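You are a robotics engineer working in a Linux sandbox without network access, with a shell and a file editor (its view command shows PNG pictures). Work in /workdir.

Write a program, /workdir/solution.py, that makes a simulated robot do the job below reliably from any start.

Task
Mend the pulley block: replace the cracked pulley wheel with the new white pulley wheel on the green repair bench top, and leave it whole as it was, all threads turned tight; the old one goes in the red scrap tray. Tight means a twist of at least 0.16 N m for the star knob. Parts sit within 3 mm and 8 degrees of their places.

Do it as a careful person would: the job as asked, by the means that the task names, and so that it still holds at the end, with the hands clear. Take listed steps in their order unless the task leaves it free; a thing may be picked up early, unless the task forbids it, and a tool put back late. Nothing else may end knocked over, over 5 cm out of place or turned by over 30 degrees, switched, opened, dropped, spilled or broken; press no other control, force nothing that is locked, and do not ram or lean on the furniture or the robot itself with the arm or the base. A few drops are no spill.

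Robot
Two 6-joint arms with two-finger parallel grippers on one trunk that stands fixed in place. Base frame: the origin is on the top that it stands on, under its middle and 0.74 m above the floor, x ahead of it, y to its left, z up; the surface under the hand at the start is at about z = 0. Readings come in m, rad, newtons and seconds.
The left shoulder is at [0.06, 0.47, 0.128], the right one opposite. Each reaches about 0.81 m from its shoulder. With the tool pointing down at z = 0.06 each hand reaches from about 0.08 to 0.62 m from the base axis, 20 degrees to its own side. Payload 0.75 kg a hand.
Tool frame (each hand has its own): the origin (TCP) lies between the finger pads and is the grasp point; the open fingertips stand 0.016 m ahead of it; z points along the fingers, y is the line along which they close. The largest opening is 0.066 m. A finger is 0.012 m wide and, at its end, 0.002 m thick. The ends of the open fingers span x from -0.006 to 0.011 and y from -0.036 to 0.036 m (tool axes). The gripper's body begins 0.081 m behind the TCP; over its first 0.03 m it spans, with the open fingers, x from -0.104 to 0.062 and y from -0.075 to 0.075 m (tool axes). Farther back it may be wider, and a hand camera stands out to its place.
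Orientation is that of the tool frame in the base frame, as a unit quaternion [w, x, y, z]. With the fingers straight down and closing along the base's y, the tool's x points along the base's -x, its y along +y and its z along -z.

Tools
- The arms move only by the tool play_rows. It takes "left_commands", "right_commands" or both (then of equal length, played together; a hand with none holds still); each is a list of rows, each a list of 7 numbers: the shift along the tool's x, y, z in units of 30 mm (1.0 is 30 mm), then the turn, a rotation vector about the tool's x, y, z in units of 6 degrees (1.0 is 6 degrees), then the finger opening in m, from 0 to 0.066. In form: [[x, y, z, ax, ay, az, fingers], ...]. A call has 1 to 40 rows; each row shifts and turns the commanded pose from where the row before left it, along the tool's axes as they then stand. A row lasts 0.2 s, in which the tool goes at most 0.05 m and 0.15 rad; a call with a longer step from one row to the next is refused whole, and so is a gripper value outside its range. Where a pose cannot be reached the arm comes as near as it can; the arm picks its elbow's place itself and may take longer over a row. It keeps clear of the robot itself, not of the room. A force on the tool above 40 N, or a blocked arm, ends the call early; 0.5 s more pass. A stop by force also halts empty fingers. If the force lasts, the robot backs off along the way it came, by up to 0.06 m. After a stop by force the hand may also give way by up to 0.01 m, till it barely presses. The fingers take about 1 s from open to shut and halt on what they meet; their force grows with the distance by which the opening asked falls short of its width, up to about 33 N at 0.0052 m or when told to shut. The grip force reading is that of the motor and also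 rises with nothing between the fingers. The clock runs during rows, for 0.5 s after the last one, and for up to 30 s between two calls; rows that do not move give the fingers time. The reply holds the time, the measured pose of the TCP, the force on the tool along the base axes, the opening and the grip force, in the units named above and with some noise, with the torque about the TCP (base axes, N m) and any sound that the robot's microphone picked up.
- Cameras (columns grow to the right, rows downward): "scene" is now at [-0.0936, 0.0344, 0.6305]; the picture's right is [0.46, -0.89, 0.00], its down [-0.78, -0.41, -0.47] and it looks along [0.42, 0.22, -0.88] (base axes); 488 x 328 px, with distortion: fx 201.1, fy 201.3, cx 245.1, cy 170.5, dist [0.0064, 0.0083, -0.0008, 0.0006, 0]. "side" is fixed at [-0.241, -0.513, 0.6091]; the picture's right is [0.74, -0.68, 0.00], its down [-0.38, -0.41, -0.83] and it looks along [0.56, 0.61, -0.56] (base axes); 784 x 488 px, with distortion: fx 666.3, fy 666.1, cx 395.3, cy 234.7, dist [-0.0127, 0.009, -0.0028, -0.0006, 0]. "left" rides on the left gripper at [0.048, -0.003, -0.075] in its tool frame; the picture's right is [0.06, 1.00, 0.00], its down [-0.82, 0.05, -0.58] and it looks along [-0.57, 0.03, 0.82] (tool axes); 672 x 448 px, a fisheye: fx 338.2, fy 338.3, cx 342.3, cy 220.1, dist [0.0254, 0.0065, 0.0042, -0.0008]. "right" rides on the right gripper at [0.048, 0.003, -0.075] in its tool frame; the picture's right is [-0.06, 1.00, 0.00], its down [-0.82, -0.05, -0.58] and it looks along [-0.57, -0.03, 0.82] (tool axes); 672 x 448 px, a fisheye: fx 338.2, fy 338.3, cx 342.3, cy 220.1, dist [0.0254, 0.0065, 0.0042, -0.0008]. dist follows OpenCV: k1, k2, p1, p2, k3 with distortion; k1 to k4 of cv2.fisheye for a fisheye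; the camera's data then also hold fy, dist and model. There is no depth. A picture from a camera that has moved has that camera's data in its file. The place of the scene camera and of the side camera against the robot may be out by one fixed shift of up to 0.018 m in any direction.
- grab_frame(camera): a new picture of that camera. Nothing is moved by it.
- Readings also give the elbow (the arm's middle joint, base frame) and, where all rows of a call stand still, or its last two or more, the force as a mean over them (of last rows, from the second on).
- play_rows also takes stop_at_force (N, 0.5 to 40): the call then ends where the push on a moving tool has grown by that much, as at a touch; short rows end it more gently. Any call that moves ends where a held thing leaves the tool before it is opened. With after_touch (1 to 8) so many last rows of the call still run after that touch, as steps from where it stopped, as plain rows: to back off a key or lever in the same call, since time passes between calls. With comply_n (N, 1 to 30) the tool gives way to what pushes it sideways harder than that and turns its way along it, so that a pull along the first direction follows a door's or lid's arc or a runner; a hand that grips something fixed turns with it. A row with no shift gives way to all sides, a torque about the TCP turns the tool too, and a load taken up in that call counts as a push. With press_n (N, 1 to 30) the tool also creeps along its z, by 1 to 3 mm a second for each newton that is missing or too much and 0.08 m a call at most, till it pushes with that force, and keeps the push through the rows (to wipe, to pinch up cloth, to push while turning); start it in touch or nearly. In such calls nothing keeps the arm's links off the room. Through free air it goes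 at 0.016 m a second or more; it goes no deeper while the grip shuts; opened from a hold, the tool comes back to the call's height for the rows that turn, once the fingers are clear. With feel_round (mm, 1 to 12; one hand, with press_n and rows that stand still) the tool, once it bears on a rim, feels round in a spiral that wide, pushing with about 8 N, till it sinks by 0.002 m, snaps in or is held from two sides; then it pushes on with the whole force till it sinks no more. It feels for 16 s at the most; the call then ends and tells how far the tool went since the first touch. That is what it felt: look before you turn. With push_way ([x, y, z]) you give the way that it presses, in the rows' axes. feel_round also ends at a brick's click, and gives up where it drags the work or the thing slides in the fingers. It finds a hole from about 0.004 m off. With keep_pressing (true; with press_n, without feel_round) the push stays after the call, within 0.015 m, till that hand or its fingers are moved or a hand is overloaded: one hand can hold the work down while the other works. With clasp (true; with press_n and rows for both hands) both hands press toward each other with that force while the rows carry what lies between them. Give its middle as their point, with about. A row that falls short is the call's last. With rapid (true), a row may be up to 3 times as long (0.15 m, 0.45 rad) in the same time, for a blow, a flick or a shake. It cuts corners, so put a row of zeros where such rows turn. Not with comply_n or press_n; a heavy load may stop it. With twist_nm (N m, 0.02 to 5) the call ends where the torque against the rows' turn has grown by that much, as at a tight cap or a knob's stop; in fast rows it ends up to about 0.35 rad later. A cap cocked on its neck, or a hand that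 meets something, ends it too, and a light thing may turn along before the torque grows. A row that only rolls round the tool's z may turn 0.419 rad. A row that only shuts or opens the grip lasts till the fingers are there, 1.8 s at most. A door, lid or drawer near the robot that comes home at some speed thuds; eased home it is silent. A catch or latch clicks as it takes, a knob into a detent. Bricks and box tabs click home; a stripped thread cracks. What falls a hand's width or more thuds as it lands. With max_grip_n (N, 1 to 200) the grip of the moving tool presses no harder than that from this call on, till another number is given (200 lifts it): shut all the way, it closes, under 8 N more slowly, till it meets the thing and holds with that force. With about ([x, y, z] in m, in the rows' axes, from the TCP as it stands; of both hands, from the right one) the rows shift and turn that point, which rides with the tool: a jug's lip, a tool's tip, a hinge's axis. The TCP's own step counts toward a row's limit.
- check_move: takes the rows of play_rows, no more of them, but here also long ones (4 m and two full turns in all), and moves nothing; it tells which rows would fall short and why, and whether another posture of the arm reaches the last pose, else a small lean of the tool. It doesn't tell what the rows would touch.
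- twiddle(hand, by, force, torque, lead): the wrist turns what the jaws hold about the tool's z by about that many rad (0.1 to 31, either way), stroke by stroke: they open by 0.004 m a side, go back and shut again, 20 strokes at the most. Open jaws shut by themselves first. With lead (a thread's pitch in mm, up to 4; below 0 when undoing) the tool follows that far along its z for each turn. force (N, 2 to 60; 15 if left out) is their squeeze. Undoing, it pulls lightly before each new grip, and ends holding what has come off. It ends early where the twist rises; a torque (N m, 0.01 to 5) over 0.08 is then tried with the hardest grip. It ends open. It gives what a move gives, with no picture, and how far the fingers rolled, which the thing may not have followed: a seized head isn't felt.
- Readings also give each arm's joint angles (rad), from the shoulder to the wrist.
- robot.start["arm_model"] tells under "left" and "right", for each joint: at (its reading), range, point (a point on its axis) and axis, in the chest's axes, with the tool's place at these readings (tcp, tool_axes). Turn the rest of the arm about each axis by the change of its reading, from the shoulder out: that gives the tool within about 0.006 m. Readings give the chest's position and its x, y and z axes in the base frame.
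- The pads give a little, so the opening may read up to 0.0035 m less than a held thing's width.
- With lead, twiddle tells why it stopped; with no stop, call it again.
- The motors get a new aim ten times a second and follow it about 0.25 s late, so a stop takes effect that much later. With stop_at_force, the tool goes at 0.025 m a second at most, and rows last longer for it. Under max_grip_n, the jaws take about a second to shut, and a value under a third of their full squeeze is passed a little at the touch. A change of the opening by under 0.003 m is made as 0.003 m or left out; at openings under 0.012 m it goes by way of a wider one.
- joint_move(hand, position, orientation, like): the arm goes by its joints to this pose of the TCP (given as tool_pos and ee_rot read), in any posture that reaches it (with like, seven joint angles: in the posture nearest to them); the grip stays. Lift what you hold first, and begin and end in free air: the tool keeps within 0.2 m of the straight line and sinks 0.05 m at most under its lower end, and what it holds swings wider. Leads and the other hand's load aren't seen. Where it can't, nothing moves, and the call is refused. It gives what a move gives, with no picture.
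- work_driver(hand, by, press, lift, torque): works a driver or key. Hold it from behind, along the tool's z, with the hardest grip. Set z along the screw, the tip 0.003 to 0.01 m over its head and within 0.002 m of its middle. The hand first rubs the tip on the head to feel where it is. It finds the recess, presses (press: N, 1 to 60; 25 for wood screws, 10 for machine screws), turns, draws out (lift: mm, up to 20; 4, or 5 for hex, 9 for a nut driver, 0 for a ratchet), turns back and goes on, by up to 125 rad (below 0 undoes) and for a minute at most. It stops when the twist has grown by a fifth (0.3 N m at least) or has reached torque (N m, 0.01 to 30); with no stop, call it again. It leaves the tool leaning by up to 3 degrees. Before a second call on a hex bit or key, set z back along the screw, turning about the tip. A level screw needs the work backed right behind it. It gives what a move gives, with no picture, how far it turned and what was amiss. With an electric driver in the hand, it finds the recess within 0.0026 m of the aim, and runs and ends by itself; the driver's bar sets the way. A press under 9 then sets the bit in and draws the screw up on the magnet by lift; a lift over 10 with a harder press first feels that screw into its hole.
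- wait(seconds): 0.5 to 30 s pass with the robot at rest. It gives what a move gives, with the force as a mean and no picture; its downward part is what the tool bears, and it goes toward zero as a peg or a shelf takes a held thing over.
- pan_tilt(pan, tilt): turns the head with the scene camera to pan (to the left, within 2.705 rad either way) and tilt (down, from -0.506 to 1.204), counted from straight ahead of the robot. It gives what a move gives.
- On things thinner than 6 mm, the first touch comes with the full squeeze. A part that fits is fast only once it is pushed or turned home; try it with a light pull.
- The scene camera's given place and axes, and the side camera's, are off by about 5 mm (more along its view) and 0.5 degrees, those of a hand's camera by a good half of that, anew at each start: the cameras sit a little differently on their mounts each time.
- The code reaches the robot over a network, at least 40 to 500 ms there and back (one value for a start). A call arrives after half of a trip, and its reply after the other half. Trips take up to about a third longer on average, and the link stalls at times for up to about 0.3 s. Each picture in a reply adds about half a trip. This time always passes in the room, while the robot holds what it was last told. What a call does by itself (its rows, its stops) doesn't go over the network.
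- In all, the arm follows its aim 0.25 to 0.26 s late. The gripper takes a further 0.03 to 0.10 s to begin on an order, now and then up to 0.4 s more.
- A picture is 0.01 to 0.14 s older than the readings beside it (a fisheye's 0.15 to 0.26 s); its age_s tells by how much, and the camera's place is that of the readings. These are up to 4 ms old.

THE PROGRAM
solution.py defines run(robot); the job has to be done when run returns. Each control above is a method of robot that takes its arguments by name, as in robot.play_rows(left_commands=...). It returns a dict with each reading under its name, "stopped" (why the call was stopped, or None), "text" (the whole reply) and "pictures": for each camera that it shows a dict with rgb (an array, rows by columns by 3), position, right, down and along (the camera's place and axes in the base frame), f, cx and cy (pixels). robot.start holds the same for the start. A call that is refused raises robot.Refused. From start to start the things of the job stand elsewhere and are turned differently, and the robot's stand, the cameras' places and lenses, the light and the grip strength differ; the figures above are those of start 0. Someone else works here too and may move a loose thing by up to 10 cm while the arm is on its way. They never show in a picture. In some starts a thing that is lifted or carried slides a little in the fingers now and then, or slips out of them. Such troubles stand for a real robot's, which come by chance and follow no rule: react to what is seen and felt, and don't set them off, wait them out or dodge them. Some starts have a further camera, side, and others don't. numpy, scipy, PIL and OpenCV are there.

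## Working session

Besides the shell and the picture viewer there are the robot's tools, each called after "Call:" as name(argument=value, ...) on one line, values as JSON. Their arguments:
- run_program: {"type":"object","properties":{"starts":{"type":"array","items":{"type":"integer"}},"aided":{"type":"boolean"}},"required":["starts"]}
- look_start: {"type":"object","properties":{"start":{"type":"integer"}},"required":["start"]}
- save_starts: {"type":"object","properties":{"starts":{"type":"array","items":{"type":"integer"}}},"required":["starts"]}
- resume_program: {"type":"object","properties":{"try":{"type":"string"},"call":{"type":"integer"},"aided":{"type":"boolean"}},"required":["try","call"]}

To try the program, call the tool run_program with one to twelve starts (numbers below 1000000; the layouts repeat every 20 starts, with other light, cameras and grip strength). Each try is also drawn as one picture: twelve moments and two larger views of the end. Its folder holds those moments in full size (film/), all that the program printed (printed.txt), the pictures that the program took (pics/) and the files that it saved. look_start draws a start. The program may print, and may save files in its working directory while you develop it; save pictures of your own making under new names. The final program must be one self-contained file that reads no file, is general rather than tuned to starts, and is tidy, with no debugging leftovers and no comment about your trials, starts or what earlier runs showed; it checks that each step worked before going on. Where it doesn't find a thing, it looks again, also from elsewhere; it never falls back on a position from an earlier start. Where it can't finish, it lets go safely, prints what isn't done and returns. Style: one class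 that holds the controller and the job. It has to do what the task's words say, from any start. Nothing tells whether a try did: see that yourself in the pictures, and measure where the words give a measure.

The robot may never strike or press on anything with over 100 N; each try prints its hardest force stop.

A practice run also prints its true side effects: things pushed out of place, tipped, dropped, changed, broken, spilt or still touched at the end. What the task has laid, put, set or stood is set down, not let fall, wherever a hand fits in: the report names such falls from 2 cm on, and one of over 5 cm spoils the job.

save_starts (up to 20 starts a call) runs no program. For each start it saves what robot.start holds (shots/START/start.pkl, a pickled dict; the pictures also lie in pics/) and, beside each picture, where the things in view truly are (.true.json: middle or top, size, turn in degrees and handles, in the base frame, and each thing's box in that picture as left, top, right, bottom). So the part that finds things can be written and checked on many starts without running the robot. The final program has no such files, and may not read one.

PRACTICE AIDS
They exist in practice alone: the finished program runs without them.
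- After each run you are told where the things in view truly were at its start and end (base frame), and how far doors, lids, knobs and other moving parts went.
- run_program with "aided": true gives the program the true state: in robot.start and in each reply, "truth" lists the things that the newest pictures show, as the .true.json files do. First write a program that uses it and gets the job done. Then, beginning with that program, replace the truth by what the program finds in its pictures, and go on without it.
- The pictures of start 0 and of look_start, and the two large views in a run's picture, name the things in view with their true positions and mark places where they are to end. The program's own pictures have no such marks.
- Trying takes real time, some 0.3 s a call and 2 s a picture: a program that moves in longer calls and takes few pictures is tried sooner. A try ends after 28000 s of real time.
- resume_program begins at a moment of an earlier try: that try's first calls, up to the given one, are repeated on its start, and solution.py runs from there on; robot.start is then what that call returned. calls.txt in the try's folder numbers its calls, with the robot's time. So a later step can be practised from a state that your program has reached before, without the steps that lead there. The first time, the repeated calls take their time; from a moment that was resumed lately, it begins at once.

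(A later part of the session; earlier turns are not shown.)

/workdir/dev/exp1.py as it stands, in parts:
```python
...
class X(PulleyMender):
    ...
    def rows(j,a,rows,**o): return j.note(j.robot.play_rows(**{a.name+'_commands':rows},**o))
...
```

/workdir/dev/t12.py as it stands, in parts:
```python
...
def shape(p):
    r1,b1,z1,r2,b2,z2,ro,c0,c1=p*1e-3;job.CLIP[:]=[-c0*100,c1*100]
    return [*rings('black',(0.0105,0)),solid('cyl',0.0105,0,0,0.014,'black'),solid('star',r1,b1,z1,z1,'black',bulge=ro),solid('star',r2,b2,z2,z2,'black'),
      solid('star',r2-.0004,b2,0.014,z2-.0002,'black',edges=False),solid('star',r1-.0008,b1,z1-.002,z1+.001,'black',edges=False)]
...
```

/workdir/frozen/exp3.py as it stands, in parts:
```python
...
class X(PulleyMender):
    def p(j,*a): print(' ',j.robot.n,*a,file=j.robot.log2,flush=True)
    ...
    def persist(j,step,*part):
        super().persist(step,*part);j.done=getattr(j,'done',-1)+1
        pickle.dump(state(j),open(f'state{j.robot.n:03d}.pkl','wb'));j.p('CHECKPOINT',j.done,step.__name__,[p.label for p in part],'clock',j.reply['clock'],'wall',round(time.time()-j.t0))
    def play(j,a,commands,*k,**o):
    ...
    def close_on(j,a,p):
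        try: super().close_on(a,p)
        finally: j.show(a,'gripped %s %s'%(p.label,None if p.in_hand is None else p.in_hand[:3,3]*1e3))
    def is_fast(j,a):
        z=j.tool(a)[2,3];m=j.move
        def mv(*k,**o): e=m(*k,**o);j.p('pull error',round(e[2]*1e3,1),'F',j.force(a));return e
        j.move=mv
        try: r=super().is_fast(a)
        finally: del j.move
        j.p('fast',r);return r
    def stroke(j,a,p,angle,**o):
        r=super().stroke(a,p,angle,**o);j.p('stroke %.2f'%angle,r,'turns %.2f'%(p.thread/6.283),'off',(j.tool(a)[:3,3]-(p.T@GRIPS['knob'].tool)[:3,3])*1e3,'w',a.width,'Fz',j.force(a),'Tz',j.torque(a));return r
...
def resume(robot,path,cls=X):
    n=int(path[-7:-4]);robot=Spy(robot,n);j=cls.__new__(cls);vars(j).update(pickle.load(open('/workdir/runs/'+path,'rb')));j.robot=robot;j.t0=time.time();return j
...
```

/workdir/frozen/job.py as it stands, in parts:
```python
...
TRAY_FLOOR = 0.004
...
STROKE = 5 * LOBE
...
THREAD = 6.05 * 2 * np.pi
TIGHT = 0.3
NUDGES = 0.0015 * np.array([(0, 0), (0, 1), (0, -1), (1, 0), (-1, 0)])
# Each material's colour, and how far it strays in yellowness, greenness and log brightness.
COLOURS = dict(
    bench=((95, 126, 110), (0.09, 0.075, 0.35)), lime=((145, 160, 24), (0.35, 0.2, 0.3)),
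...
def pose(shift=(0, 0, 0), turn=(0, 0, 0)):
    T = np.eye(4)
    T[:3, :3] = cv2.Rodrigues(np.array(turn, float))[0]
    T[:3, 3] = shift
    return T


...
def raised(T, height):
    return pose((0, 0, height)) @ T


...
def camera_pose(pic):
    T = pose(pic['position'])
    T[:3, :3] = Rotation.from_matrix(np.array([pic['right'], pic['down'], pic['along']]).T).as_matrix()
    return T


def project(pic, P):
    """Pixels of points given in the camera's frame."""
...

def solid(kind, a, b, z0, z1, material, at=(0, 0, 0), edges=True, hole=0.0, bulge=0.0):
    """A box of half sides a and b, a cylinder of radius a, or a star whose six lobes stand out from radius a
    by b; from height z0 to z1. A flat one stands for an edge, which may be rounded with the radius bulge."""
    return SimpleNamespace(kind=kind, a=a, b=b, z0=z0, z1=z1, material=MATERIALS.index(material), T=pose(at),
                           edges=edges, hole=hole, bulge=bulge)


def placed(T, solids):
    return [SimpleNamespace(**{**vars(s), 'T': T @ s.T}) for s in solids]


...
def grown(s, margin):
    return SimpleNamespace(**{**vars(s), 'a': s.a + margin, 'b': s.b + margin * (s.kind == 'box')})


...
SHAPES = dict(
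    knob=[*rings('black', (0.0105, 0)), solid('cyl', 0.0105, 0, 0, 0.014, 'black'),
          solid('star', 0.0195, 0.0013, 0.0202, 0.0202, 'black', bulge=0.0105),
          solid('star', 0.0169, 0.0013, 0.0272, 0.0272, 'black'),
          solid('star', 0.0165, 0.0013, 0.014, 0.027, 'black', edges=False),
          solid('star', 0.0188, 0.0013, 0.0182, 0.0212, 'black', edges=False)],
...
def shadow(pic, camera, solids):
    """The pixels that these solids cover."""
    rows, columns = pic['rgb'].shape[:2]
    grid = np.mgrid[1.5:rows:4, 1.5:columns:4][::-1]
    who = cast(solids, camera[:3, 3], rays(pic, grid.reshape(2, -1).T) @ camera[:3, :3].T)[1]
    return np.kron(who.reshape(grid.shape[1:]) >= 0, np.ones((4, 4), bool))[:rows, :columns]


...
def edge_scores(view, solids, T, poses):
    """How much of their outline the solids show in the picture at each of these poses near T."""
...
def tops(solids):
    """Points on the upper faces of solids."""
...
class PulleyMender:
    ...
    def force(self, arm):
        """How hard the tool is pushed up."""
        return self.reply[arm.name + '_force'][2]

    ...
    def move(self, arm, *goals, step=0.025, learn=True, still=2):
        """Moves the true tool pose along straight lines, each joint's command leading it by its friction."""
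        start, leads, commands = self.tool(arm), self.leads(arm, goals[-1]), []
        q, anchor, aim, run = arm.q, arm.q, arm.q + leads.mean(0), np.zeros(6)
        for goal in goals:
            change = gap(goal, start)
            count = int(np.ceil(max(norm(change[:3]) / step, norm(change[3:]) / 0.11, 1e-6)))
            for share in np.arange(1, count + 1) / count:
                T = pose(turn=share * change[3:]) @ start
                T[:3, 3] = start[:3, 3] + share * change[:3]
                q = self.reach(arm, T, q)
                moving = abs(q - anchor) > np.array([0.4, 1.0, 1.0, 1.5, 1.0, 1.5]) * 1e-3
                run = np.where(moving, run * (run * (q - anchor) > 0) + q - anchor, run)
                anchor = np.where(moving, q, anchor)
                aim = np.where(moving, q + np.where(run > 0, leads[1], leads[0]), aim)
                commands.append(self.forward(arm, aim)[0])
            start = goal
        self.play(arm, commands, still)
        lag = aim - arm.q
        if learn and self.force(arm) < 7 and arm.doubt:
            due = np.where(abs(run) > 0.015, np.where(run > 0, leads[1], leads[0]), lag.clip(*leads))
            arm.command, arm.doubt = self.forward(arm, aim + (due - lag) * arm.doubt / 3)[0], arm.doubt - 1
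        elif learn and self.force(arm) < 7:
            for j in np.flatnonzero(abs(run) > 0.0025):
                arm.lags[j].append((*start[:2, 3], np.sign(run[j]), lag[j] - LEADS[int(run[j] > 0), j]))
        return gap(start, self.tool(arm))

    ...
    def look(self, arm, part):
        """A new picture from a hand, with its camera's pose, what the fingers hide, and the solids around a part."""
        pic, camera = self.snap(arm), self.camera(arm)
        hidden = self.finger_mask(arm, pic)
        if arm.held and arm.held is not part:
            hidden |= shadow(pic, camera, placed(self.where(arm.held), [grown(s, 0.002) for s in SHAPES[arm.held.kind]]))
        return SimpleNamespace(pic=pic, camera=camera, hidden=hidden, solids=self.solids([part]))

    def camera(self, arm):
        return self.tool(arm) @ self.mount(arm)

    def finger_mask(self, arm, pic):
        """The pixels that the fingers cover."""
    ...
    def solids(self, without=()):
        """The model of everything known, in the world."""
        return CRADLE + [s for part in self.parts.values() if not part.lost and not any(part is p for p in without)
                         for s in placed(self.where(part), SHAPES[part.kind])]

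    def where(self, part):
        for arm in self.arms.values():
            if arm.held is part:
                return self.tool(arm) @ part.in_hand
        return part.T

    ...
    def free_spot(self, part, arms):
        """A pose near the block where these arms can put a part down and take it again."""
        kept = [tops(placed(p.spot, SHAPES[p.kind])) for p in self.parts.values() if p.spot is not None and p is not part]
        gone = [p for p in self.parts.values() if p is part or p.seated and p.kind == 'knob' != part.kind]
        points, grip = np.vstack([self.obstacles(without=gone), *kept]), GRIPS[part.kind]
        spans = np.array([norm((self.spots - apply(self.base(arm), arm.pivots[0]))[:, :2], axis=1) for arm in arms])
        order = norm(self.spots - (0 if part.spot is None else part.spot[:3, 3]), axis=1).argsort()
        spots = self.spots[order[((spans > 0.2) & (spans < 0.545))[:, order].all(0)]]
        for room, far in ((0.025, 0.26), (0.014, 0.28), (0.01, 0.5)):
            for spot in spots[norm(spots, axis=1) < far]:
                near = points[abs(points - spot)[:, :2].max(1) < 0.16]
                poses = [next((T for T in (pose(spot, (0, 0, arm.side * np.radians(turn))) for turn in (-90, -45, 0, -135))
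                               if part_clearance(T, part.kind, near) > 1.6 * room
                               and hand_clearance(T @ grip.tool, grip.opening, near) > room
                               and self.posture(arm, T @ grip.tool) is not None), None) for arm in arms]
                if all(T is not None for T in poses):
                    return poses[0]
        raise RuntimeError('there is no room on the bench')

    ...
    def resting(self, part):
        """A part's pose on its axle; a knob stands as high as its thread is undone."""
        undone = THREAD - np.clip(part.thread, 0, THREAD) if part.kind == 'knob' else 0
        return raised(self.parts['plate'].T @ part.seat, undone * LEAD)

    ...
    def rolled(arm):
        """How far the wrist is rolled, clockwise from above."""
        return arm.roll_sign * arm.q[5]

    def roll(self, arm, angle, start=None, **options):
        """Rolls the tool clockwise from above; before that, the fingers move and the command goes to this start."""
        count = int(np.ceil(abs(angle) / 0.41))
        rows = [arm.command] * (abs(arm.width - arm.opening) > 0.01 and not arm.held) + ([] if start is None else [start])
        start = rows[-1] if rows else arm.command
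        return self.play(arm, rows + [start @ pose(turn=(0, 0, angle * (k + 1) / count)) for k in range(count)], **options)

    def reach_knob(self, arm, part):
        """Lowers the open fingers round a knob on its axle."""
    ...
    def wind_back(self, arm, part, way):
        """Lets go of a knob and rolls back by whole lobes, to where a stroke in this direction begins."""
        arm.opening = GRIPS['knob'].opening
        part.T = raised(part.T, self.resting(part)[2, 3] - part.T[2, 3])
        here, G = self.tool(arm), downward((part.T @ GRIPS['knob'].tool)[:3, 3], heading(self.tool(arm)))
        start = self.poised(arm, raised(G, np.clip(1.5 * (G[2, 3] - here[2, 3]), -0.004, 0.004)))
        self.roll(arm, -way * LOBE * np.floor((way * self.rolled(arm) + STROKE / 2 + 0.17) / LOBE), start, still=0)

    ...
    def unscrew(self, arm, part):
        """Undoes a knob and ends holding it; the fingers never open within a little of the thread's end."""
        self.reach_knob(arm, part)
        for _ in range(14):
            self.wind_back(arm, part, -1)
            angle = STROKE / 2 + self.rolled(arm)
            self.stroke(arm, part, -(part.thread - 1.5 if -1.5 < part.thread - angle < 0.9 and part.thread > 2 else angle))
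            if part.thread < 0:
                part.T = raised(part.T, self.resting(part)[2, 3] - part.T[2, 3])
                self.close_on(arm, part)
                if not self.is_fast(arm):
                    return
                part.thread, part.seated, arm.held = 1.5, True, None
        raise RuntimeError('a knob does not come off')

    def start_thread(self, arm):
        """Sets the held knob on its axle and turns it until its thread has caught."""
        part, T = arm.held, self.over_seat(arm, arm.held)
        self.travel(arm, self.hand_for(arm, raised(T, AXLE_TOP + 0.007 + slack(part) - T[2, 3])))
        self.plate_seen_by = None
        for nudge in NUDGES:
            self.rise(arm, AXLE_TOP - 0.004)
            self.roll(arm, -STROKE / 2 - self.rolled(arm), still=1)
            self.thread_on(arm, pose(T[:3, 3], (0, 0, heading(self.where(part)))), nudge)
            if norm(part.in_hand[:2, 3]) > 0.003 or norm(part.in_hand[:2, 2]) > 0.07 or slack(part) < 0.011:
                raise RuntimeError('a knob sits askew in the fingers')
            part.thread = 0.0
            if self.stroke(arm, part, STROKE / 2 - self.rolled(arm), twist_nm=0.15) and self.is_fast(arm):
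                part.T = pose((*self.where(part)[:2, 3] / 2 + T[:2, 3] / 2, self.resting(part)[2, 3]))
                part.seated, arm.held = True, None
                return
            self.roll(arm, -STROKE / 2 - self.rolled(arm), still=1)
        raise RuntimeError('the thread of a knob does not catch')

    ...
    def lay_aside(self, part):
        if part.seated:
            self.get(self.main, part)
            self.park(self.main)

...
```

```bash
cd /workdir; cat runs/020_start42/log.txt | cut -c1-220
```

```text
  60 locate knob True [  0.2  -43.61  81.19] change [ 0.2  -0.51  1.12  2.  ] [0.88]
  64 wound tcp [  0.45 -43.69 103.7 ] w 0.0496 F [-1.0, 4.9, -1.4] q6 -2.58
  65 gripped tcp [  0.7  -44.27 103.03] w 0.0348 F [-0.1, -0.4, 0.0] q6 -2.58
  66 [([0.25, 0.1, 0.084], -90.0, 0), ([0.25, 0.014, 0.093], 144.0, 0)]
  67 the left arm was stopped in row 4 (left hand): the held thing left the tool; the commanded pose is now the measured one
  67 roll tcp [ 15.69 -35.02 102.67] w 0.0302 F [0.9, 1.9, 0.1] q6 -1.45
  68 M [0.02, 0.08, 0.08] [([0.25, 0.1, 0.084], -90.0, 0), ([0.25, 0.014, 0.093], 141.0, 0)]
```

```bash
cd /workdir; cp job.py dev/job_v6.py; python3 - <<'E'
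s=open('job.py').read()
def rep(a,b):
    global s
    assert s.count(a)==1,(s.count(a),a)
    s=s.replace(a,b)
rep('''        lag = aim - arm.q
        if learn and self.force(arm) < 7 and arm.doubt:
''','''        lag = aim - arm.q
        if abs(lag - lag.clip(*leads)).max() > 0.04:
            arm.doubt = 3
        if learn and self.force(arm) < 7 and arm.doubt:
''')
rep('''    def roll(self, arm, angle, start=None, **options):
        """Rolls the tool clockwise from above; before that, the fingers move and the command goes to this start."""
        count = int(np.ceil(abs(angle) / 0.41))
''','''    def roll(self, arm, angle, start=None, step=0.41, **options):
        """Rolls the tool clockwise from above; before that, the fingers move and the command goes to this start."""
        count = int(np.ceil(abs(angle) / step))
''')
rep('''        self.reach_knob(arm, part)
        for _ in range(14):
            self.wind_back(arm, part, -1)
            angle = STROKE / 2 + self.rolled(arm)
            self.stroke(arm, part, -(part.thread - 1.5 if -1.5 < part.thread - angle < 0.9 and part.thread > 2 else angle))
            if part.thread < 0:
                part.T = raised(part.T, self.resting(part)[2, 3] - part.T[2, 3])
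                self.close_on(arm, part)
                if not self.is_fast(arm):
                    return
                part.thread, part.seated, arm.held = 1.5, True, None
        raise RuntimeError('a knob does not come off')
''','''        self.reach_knob(arm, part)
        for _ in range(14):
            if part.thread <= 0:
                part.T = raised(part.T, self.resting(part)[2, 3] - part.T[2, 3])
                self.close_on(arm, part)
                if not self.is_fast(arm):
                    return
                part.thread, part.seated, arm.held = 0.5, True, None
            self.wind_back(arm, part, -1)
            angle = STROKE / 2 + self.rolled(arm)
            if -1.5 < part.thread - angle < 0.9 and part.thread > 2:
                angle = part.thread - 1.5
            self.stroke(arm, part, -angle, step=0.41 if part.thread > 0.9 else SLOW)
        raise RuntimeError('a knob does not come off')
''')
rep('''                return
            self.roll(arm, -STROKE / 2 - self.rolled(arm), still=1)
''','''                return
            self.roll(arm, -STROKE / 2 - self.rolled(arm), step=SLOW, still=1)
''')
rep('''TIGHT = 0.3
''','''TIGHT = 0.3
# The roll in one row for a knob that may be loose on its axle.
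SLOW = 0.14
''')
open('job.py','w').write(s)
E
cp job.py dev/exp3.py frozen/
cat > solution.py <<'E'
import sys; sys.path[:0]=['/workdir/frozen']
import job
sys.path[1:1]=['/workdir/dev']
from exp3 import *
def run(robot):
    j=resume(robot,'017_start42/state058.pkl');a=j.main;part=j.parts['knob',-1]
    part.thread=0.5
    j.lay_aside(part)
    j.persist(j.put_back,part)
E
```

```text
(no output)
```

Call:
resume_program(try="017_start42", call=58, aided=true)

```text
start 42: the program crashed; ended at 165 s after 9 calls; force stops 0; side effects: pb knob is still touched; picture: runs/021_start42/film.png
truly, at the start (base frame, m): white pulley wheel middle [0.25, 0.1, 0.037], turned -90.0 degrees; white pulley wheel middle [0.154, 0.154, 0.009], turned 176.0 degrees; cover plate middle [0.25, 0.057, 0.058], turned -90.0 degrees; thick washer middle [0.25, 0.1, 0.066], turned -90.0 degrees; thick washer middle [0.25, 0.014, 0.066], turned -90.0 degrees; star knob middle [0.25, 0.1, 0.084], turned -90.0 degrees; star knob middle [0.25, 0.014, 0.084], turned -90.0 degrees; cracked pulley wheel middle [0.25, 0.015, 0.037], turned -90.0 degrees; red scrap tray top [0.134, -0.154, 0.004], turned -87.0 degrees; tap body middle [0.318, -0.312, 0.032], turned -90.0 degrees; valve stem middle [0.23, -0.288, 0.041], turned -90.0 degrees; axle plate middle [0.25, 0.057, 0.047], turned -90.0 degrees; pulley leaflet middle [0.543, 0.145, 0.133], turned -86.0 degrees; red scrap tray middle [0.134, -0.154, 0.016], turned -87.0 degrees; valve stem middle [0.23, -0.333, 0.041], turned -90.0 degrees; black gasket middle [0.23, -0.374, 0.039], turned -90.0 degrees
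truly, at the end (base frame, m): white pulley wheel middle [0.251, 0.1, 0.038], turned -90.0 degrees; white pulley wheel middle [0.154, 0.154, 0.009], turned 176.0 degrees; cover plate middle [0.252, 0.057, 0.059], turned -90.0 degrees; thick washer middle [0.252, 0.1, 0.067], turned -90.0 degrees; thick washer middle [0.252, 0.014, 0.067], turned -90.0 degrees; star knob middle [0.253, 0.1, 0.085], turned -90.0 degrees; star knob middle [0.253, 0.014, 0.094], turned 145.0 degrees; cracked pulley wheel middle [0.251, 0.014, 0.038], turned -90.0 degrees; red scrap tray top [0.134, -0.154, 0.004], turned -87.0 degrees; axle plate middle [0.251, 0.057, 0.048], turned -90.0 degrees; black gasket middle [0.23, -0.374, 0.039], turned -90.0 degrees; black gasket middle [0.23, -0.416, 0.039], turned -90.0 degrees; tap body middle [0.318, -0.392, 0.032], turned -90.0 degrees; valve stem middle [0.23, -0.333, 0.041], turned -90.0 degrees; tap body middle [0.318, -0.312, 0.032], turned -90.0 degrees; valve stem middle [0.23, -0.288, 0.041], turned -90.0 degrees
Traceback (most recent call last):
  File "solution.py", line 8, in run
    j.lay_aside(part)
    ~~~~~~~~~~~^^^^^^
  File "/workdir/frozen/job.py", line 1430, in lay_aside
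    self.get(self.main, part)
    ~~~~~~~~^^^^^^^^^^^^^^^^^
  File "/workdir/frozen/job.py", line 1259, in get
    (self.take_off if part.seated else self.fetch)(arm, part)
    ~~~~~~~~~~~~~~~~~~~~~~~~~~~~~~~~~~~~~~~~~~~~~~^^^^^^^^^^^
  File "/workdir/frozen/job.py", line 1245, in take_off
    self.unscrew(arm, part)
    ~~~~~~~~~~~~^^^^^^^^^^^
  File "/workdir/frozen/job.py", line 1355, in unscrew
    self.stroke(arm, part, -angle, step=0.41 if part.thread > 0.9 else SLOW)
    ~~~~~~~~~~~^^^^^^^^^^^^^^^^^^^^^^^^^^^^^^^^^^^^^^^^^^^^^^^^^^^^^^^^^^^^^
  File "/workdir/frozen/exp3.py", line 61, in stroke
    r=super().stroke(a,p,angle,**o);j.p('stroke %.2f'%angle,r,'turns %.2f'%(p.thread/6.283),'off',(j.tool(a)[:3,3]-(p.T@GRIPS['knob'].tool)[:3,3])*1e3,'w',a.width,'Fz',j.force(a),'Tz',j.torque(a));return r
  File "/workdir/frozen/job.py", line 1325, in stroke
    free = self.roll(arm, angle, still=1, max_grip_n=20 if arm.held else 15, **options)
  File "/workdir/frozen/job.py", line 1303, in roll
    return self.play(arm, rows + [start @ pose(turn=(0, 0, angle * (k + 1) / count)) for k in range(count)], **options)
           ~~~~~~~~~^^^^^^^^^^^^^^^^^^^^^^^^^^^^^^^^^^^^^^^^^^^^^^^^^^^^^^^^^^^^^^^^^^^^^^^^^^^^^^^^^^^^^^^^^^^^^^^^^^^
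  File "/workdir/frozen/exp3.py", line 22, in play
    try: return super().play(a,commands,*k,**o)
                ~~~~~~~~~~~~^^^^^^^^^^^^^^^^^^^
  File "/workdir/frozen/job.py", line 642, in play
    raise RuntimeError(f'the {arm.name} arm was {stopped}')
RuntimeError: the left arm was stopped in row 13 (left hand): the held thing left the tool; the commanded pose is now the measured one
```

```bash
cd /workdir; cat runs/021_start42/log.txt | cut -c1-200
```

```text
  60 locate knob True [  0.08 -43.64  81.  ] change [ 0.08 -0.54  1.04 -1.48] [0.89]
```

```bash
cd /workdir; cat > solution.py <<'E'
import sys; sys.path[:0]=['/workdir/frozen']
import job
sys.path[1:1]=['/workdir/dev']
from exp3 import *
def run(robot):
    j=resume(robot,'017_start42/state058.pkl');a=j.main;part=j.parts['knob',-1]
    j.lay_aside(part)
    j.persist(j.put_back,part)
E
```

```text
(no output)
```

Call:
resume_program(try="017_start42", call=58, aided=true)

```text
start 42: the program ran to its end; ended at 283 s after 66 calls; force stops 0; side effects: none; picture: runs/022_start42/film.png
truly, at the start (base frame, m): white pulley wheel middle [0.25, 0.1, 0.037], turned -90.0 degrees; white pulley wheel middle [0.154, 0.154, 0.009], turned 176.0 degrees; cover plate middle [0.25, 0.057, 0.058], turned -90.0 degrees; thick washer middle [0.25, 0.1, 0.066], turned -90.0 degrees; thick washer middle [0.25, 0.014, 0.066], turned -90.0 degrees; star knob middle [0.25, 0.1, 0.084], turned -90.0 degrees; star knob middle [0.25, 0.014, 0.084], turned -90.0 degrees; cracked pulley wheel middle [0.25, 0.015, 0.037], turned -90.0 degrees; red scrap tray top [0.134, -0.154, 0.004], turned -87.0 degrees; tap body middle [0.318, -0.312, 0.032], turned -90.0 degrees; valve stem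 middle [0.23, -0.288, 0.041], turned -90.0 degrees; axle plate middle [0.25, 0.057, 0.047], turned -90.0 degrees; pulley leaflet middle [0.543, 0.145, 0.133], turned -86.0 degrees; red scrap tray middle [0.134, -0.154, 0.016], turned -87.0 degrees; valve stem middle [0.23, -0.333, 0.041], turned -90.0 degrees; black gasket middle [0.23, -0.374, 0.039], turned -90.0 degrees
truly, at the end (base frame, m): white pulley wheel middle [0.25, 0.1, 0.037], turned -90.0 degrees; white pulley wheel middle [0.154, 0.154, 0.009], turned 176.0 degrees; cover plate middle [0.25, 0.057, 0.058], turned -91.0 degrees; thick washer middle [0.25, 0.1, 0.066], turned -90.0 degrees; thick washer middle [0.25, 0.015, 0.066], turned -90.0 degrees; star knob middle [0.25, 0.1, 0.084], turned -90.0 degrees; star knob middle [0.25, 0.014, 0.084], turned -36.0 degrees; cracked pulley wheel middle [0.25, 0.014, 0.037], turned -90.0 degrees; red scrap tray top [0.134, -0.154, 0.004], turned -87.0 degrees; axle plate middle [0.25, 0.057, 0.047], turned -90.0 degrees; black gasket middle [0.23, -0.374, 0.039], turned -90.0 degrees; black gasket middle [0.23, -0.416, 0.039], turned -90.0 degrees; tap body middle [0.318, -0.392, 0.032], turned -90.0 degrees; valve stem middle [0.23, -0.333, 0.041], turned -90.0 degrees; tap body middle [0.318, -0.312, 0.032], turned -90.0 degrees; valve stem middle [0.23, -0.288, 0.041], turned -90.0 degrees
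```

```bash
cd /workdir; cat runs/022_start42/log.txt | cut -c1-200
```

```text
  60 locate knob True [  0.2  -43.61  81.19] change [ 0.2  -0.51  1.12  2.  ] [0.88]
  67 gripped knob [-1.1   0.   24.78] tcp [  0.02 -42.56 104.86] w 0.0345 F [-0.1, 1.0, 0.3] q6 -0.49
  68 pull error 1.1 F -2.2
  68 fast False
  71 held knob [-0.13  0.04 22.43] change [-0.97  0.04  2.35 -0.    1.66 -2.53] foot [-101.64  -78.27   43.1 ] [0.63, 0.64]
  74 held knob [-0.82  0.   23.29] change [ 0.7  -0.04 -0.85  0.   -1.76 -0.84] foot [-101.07  -79.46    2.54] [0.72, 0.74]
  74 set down 2.5 tcp [-101.96  -79.29   25.83] w 0.0345 F [0.5, 1.7, 12.1] q6 1.4
  78 locate knob True [-100.94  -79.45    1.42] change [ 0.13  0.01  1.42 -3.02] [0.68, 0.68]
  80 plate [0. 0. 0.] [0.36]
  82 locate knob True [-101.36  -79.52    2.18] change [-0.42 -0.07  0.76  8.11] [0.85, 0.79]
  86 gripped knob [-1.29  0.   23.76] tcp [-102.46  -79.3    25.95] w 0.0345 F [0.1, -1.6, 0.0] q6 1.4
  90 held knob [-0.84  0.05 23.12] change [-0.45  0.05  0.63  0.    1.71  5.26] foot [ -0.02 -43.21 105.36] [0.73, 0.75]
  93 threaded 0.6 [0. 0.] tcp [ -0.5  -44.34 104.49] w 0.0345 F [0.7, -3.5, 12.0] q6 2.6
  94 stroke 5.22 True turns 0.83 off [102.51  34.81  77.21] w 0.0345 Fz 5.7 Tz 0.08
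  95 pull error 4.1 F -10.2
  96 pull error 0.1 F 0.1
  96 fast True
  98 stroke 5.24 True turns 1.66 off [-0.11  0.28  0.39] w 0.0348 Fz -0.1 Tz 0.07
  100 stroke 5.24 True turns 2.49 off [ 0.06  0.22 -0.13] w 0.0348 Fz -0.2 Tz 0.01
  102 stroke 5.24 True turns 3.32 off [0.13 0.13 0.26] w 0.0348 Fz 0.4 Tz 0.02
  104 stroke 5.25 True turns 4.16 off [ 0.5   0.   -0.35] w 0.0348 Fz -0.3 Tz 0.03
  106 stroke 5.25 True turns 4.99 off [0.44 0.19 0.48] w 0.0348 Fz -0.2 Tz 0.02
  108 stroke 5.25 True turns 5.82 off [-0.02 -0.45  0.33] w 0.0348 Fz 0.0 Tz 0.09
  110 stroke 0.05 True turns 5.83 off [-0.31 -0.68  1.09] w 0.0348 Fz 0.6 Tz 0.06
  111 stroke 0.18 True turns 5.86 off [-0.3  -0.65  1.01] w 0.0348 Fz 0.1 Tz 0.05
  112 stroke 0.20 True turns 5.89 off [-0.25 -0.63  1.01] w 0.0348 Fz 1.4 Tz 0.05
  113 stroke 0.20 True turns 5.92 off [-0.26 -0.59  0.74] w 0.0348 Fz 1.0 Tz 0.03
  114 stroke 0.20 True turns 5.95 off [-0.28 -0.55  0.73] w 0.0348 Fz 2.8 Tz 0.17
  115 stroke 0.05 True turns 5.96 off [-0.3  -0.58  0.74] w 0.0348 Fz 0.0 Tz 0.18
  116 stroke 0.05 True turns 5.96 off [-0.3  -0.53  0.71] w 0.0348 Fz 1.4 Tz 0.22
  117 stroke 0.04 True turns 5.97 off [-0.28 -0.55  0.72] w 0.0348 Fz 0.2 Tz 0.22
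  118 stroke 0.04 True turns 5.98 off [-0.38 -0.56  0.72] w 0.0348 Fz 0.8 Tz 0.3
  119 stroke 0.04 True turns 5.98 off [-0.37 -0.51  0.69] w 0.0348 Fz -0.5 Tz 0.27
  120 stroke 0.04 True turns 5.99 off [-0.45 -0.55  0.7 ] w 0.0348 Fz 1.7 Tz 0.31
  124 locate knob True [ -0.3  -43.95  72.32] change [-0.45 -0.47  1.32  9.55] [0.71]
  124 CHECKPOINT 1 put_back ['knob'] clock 282.6 wall 275
```

```bash
cd /workdir; python3 - <<'E'
s=open('job.py').read()
def rep(a,b):
    global s
    assert s.count(a)==1,(s.count(a),a)
    s=s.replace(a,b)
rep('start=None, step=0.41, **options','start=None, **options')
rep('abs(angle) / step))','abs(angle) / 0.41))')
rep('''            if part.thread <= 0:
''','''            if part.thread < 0.7:
''')
rep('''            self.stroke(arm, part, -angle, step=0.41 if part.thread > 0.9 else SLOW)
''','''            self.stroke(arm, part, -angle, twist_nm=0.25 if part.thread < 0.7 else 2)
''')
rep('step=SLOW, still=1','still=1, twist_nm=0.25')
rep('''# The roll in one row for a knob that may be loose on its axle.
SLOW = 0.14
''','')
open('job.py','w').write(s)
E
grep -n "twist_nm" job.py; python3 -m pyflakes job.py 2>&1 | head; awk 'length>120' job.py | wc -l
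```

```text
637:            if stopped and 'twist_nm' in options:
1353:            self.stroke(arm, part, -angle, twist_nm=0.25 if part.thread < 0.7 else 2)
1368:            if self.stroke(arm, part, STROKE / 2 - self.rolled(arm), twist_nm=0.15) and self.is_fast(arm):
1372:            self.roll(arm, -STROKE / 2 - self.rolled(arm), still=1, twist_nm=0.25)
1381:            if self.stroke(arm, part, angle, twist_nm=0.15) and angle > 3:
python3.13: No module named pyflakes
13
```

```bash
cd /workdir; python3 - <<'E'
s=open('job.py').read()
a=s.index("        for _ in range(14):\n            if part.thread < 0.7:");b=s.index("        raise RuntimeError('a knob does not come off')")
s=s[:a]+'''        for _ in range(14):
            if part.thread > 0.7:
                self.wind_back(arm, part, -1)
                angle = STROKE / 2 + self.rolled(arm)
                near_end = -1.5 < part.thread - angle < 0.9 and part.thread > 2
                self.stroke(arm, part, 1.5 - part.thread if near_end else -angle)
                continue
            part.T = raised(part.T, self.resting(part)[2, 3] - part.T[2, 3])
            self.close_on(arm, part)
            if not self.is_fast(arm):
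                return
            part.thread, part.seated, arm.held = 0.5, True, None
            self.wind_back(arm, part, -1)
            self.stroke(arm, part, -np.pi, twist_nm=0.25)
'''+s[b:]
open('job.py','w').write(s)
E
grep -h "stopped=stopped" runs/01[2456]*/texts.txt | sed 's/.*stopped=//; s/\[.*//' | sed 's/row [0-9]*/row N/; s/left hand\|right hand/H/' | sort | uniq -c; awk 'length>120 {print FILENAME": "FNR": "$0}' job.py
```

```text
      3 stopped in row N (H): the held thing left the tool; the commanded pose is now the measured one 
      1 stopped in row N (H): the torque grew by the amount asked; the commanded pose is now the measured one 
job.py: 167:         solid('cyl', 0.029, 0, 0.0013, 0.0023, material, edges=False), solid('cyl', 0.023, 0, 0.002, 0.016, material, edges=False),
job.py: 186:     tray=[solid('box', 0.0625, 0.0625, 0.032, 0.032, 'red'), solid('box', 0.06, 0.06, 0, TRAY_FLOOR, 'red', edges=False)]
job.py: 375:     across, lengthwise = (norm(np.einsum('gnck,gnk->gnc', slopes, d), axis=-1) for d in (along[..., ::-1] * [1, -1], along))
job.py: 432:     scores = np.concatenate([edge_scores(view, solids, T, chunk) for chunk in np.array_split(poses, 1 + len(poses) // 2000)])
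job.py: 486:         x, y = np.meshgrid(*(np.linspace(-r, r, 3 + int(r / 0.003)) for r in ((s.a, s.b) if s.kind == 'box' else (s.a + s.b,) * 2)))
job.py: 724:             hidden |= shadow(pic, camera, placed(self.where(arm.held), [grown(s, 0.002) for s in SHAPES[arm.held.kind]]))
job.py: 785:             p = np.rint(project(pic, np.einsum('nj,gjk->gnk', D, Rotation.from_rotvec(turns).as_matrix()))).astype(int) + 1
job.py: 828:         view = SimpleNamespace(pic=pic, camera=self.camera(arm), hidden=self.finger_mask(arm, pic), solids=self.solids())
job.py: 945:         return SimpleNamespace(pic=pic, camera=base @ camera_pose(pic), hidden=np.zeros(pic['rgb'].shape[:2], bool), solids=[])
job.py: 1062:         kept = [tops(placed(p.spot, SHAPES[p.kind])) for p in self.parts.values() if p.spot is not None and p is not part]
job.py: 1071:                 poses = [next((T for T in (pose(spot, (0, 0, arm.side * np.radians(turn))) for turn in (-90, -45, 0, -135))
job.py: 1299:         rows = [arm.command] * (abs(arm.width - arm.opening) > 0.01 and not arm.held) + ([] if start is None else [start])
job.py: 1301:         return self.play(arm, rows + [start @ pose(turn=(0, 0, angle * (k + 1) / count)) for k in range(count)], **options)
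```

```bash
cd /workdir; python3 - <<'E'
s=open('job.py').read()
def rep(a,b):
    global s
    assert s.count(a)==1,(s.count(a),a)
    s=s.replace(a,b)
rep("""edges=False), solid('cyl', 0.023, 0, 0.002, 0.016, material, edges=False),
""","""edges=False),
        solid('cyl', 0.023, 0, 0.002, 0.016, material, edges=False),
""")
rep("""    tray=[solid('box', 0.0625, 0.0625, 0.032, 0.032, 'red'), solid('box', 0.06, 0.06, 0, TRAY_FLOOR, 'red', edges=False)]
""","""    tray=[solid('box', 0.0625, 0.0625, 0.032, 0.032, 'red'),
          solid('box', 0.06, 0.06, 0, TRAY_FLOOR, 'red', edges=False)]
""")
rep("""    across, lengthwise = (norm(np.einsum('gnck,gnk->gnc', slopes, d), axis=-1) for d in (along[..., ::-1] * [1, -1], along))
""","""    across, lengthwise = (norm(np.einsum('gnck,gnk->gnc', slopes, way), axis=-1)
                          for way in (along[..., ::-1] * [1, -1], along))
""")
rep("""    scores = np.concatenate([edge_scores(view, solids, T, chunk) for chunk in np.array_split(poses, 1 + len(poses) // 2000)])
""","""    chunks = np.array_split(poses, 1 + len(poses) // 2000)
    scores = np.concatenate([edge_scores(view, solids, T, chunk) for chunk in chunks])
""")
rep("""        x, y = np.meshgrid(*(np.linspace(-r, r, 3 + int(r / 0.003)) for r in ((s.a, s.b) if s.kind == 'box' else (s.a + s.b,) * 2)))
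""","""        halves = (s.a, s.b) if s.kind == 'box' else (s.a + s.b,) * 2
        x, y = np.meshgrid(*(np.linspace(-half, half, 3 + int(half / 0.003)) for half in halves))
""")
rep("""            hidden |= shadow(pic, camera, placed(self.where(arm.held), [grown(s, 0.002) for s in SHAPES[arm.held.kind]]))
""","""            load = placed(self.where(arm.held), SHAPES[arm.held.kind])
            hidden |= shadow(pic, camera, [grown(s, 0.002) for s in load])
""")
rep("""            p = np.rint(project(pic, np.einsum('nj,gjk->gnk', D, Rotation.from_rotvec(turns).as_matrix()))).astype(int) + 1
            best = turns[alike[p[..., 1].clip(0, rows + 1), p[..., 0].clip(0, columns + 1), material].mean(1).argmax()]
""","""            pixels = project(pic, np.einsum('nj,gjk->gnk', D, Rotation.from_rotvec(turns).as_matrix()))
            column, row = np.moveaxis((np.rint(pixels).astype(int) + 1).clip(0, [columns + 1, rows + 1]), -1, 0)
            best = turns[alike[row, column, material].mean(1).argmax()]
""")
rep("""        view = SimpleNamespace(pic=pic, camera=self.camera(arm), hidden=self.finger_mask(arm, pic), solids=self.solids())
""","""        view = View(pic, self.camera(arm), self.finger_mask(arm, pic), self.solids())
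""")
rep("""        return SimpleNamespace(pic=pic, camera=base @ camera_pose(pic), hidden=np.zeros(pic['rgb'].shape[:2], bool), solids=[])
""","""        return View(pic, base @ camera_pose(pic), np.zeros(pic['rgb'].shape[:2], bool), [])
""")
rep("""        return SimpleNamespace(pic=pic, camera=camera, hidden=hidden, solids=self.solids([part]))
""","""        return View(pic, camera, hidden, self.solids([part]))
""")
s=s.replace('View(','viewed(')
rep('''def solid(kind,''','''def viewed(pic, camera, hidden, solids):
    """A picture with its camera's pose, the pixels that the robot hides, and the solids that stand in the way."""
    return SimpleNamespace(pic=pic, camera=camera, hidden=hidden, solids=solids)


def solid(kind,''')
rep("""        kept = [tops(placed(p.spot, SHAPES[p.kind])) for p in self.parts.values() if p.spot is not None and p is not part]
""","""        kept = [tops(placed(p.spot, SHAPES[p.kind])) for p in self.parts.values()
                if p.spot is not None and p is not part]
""")
rep("""                poses = [next((T for T in (pose(spot, (0, 0, arm.side * np.radians(turn))) for turn in (-90, -45, 0, -135))
""","""                poses = [next((T for T in (pose(spot, (0, 0, arm.side * turn)) for turn in turns)
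""")
rep("""        for room, far in ((0.025, 0.26), (0.014, 0.28), (0.01, 0.5)):
""","""        turns = np.radians([-90, -45, 0, -135])
        for room, far in ((0.025, 0.26), (0.014, 0.28), (0.01, 0.5)):
""")
rep("""        rows = [arm.command] * (abs(arm.width - arm.opening) > 0.01 and not arm.held) + ([] if start is None else [start])
        start = rows[-1] if rows else arm.command
        return self.play(arm, rows + [start @ pose(turn=(0, 0, angle * (k + 1) / count)) for k in range(count)], **options)
""","""        rows = [arm.command] if abs(arm.width - arm.opening) > 0.01 and not arm.held else []
        rows += [] if start is None else [start]
        start = rows[-1] if rows else arm.command
        rows += [start @ pose(turn=(0, 0, angle * (k + 1) / count)) for k in range(count)]
        return self.play(arm, rows, **options)
""")
open('job.py','w').write(s)
E
awk 'length>120 {print FILENAME": "FNR": "$0}' job.py; python3 -c "import job"; cp job.py solution.py; cp job.py dev/exp3.py frozen/
```

```text
(no output)
```

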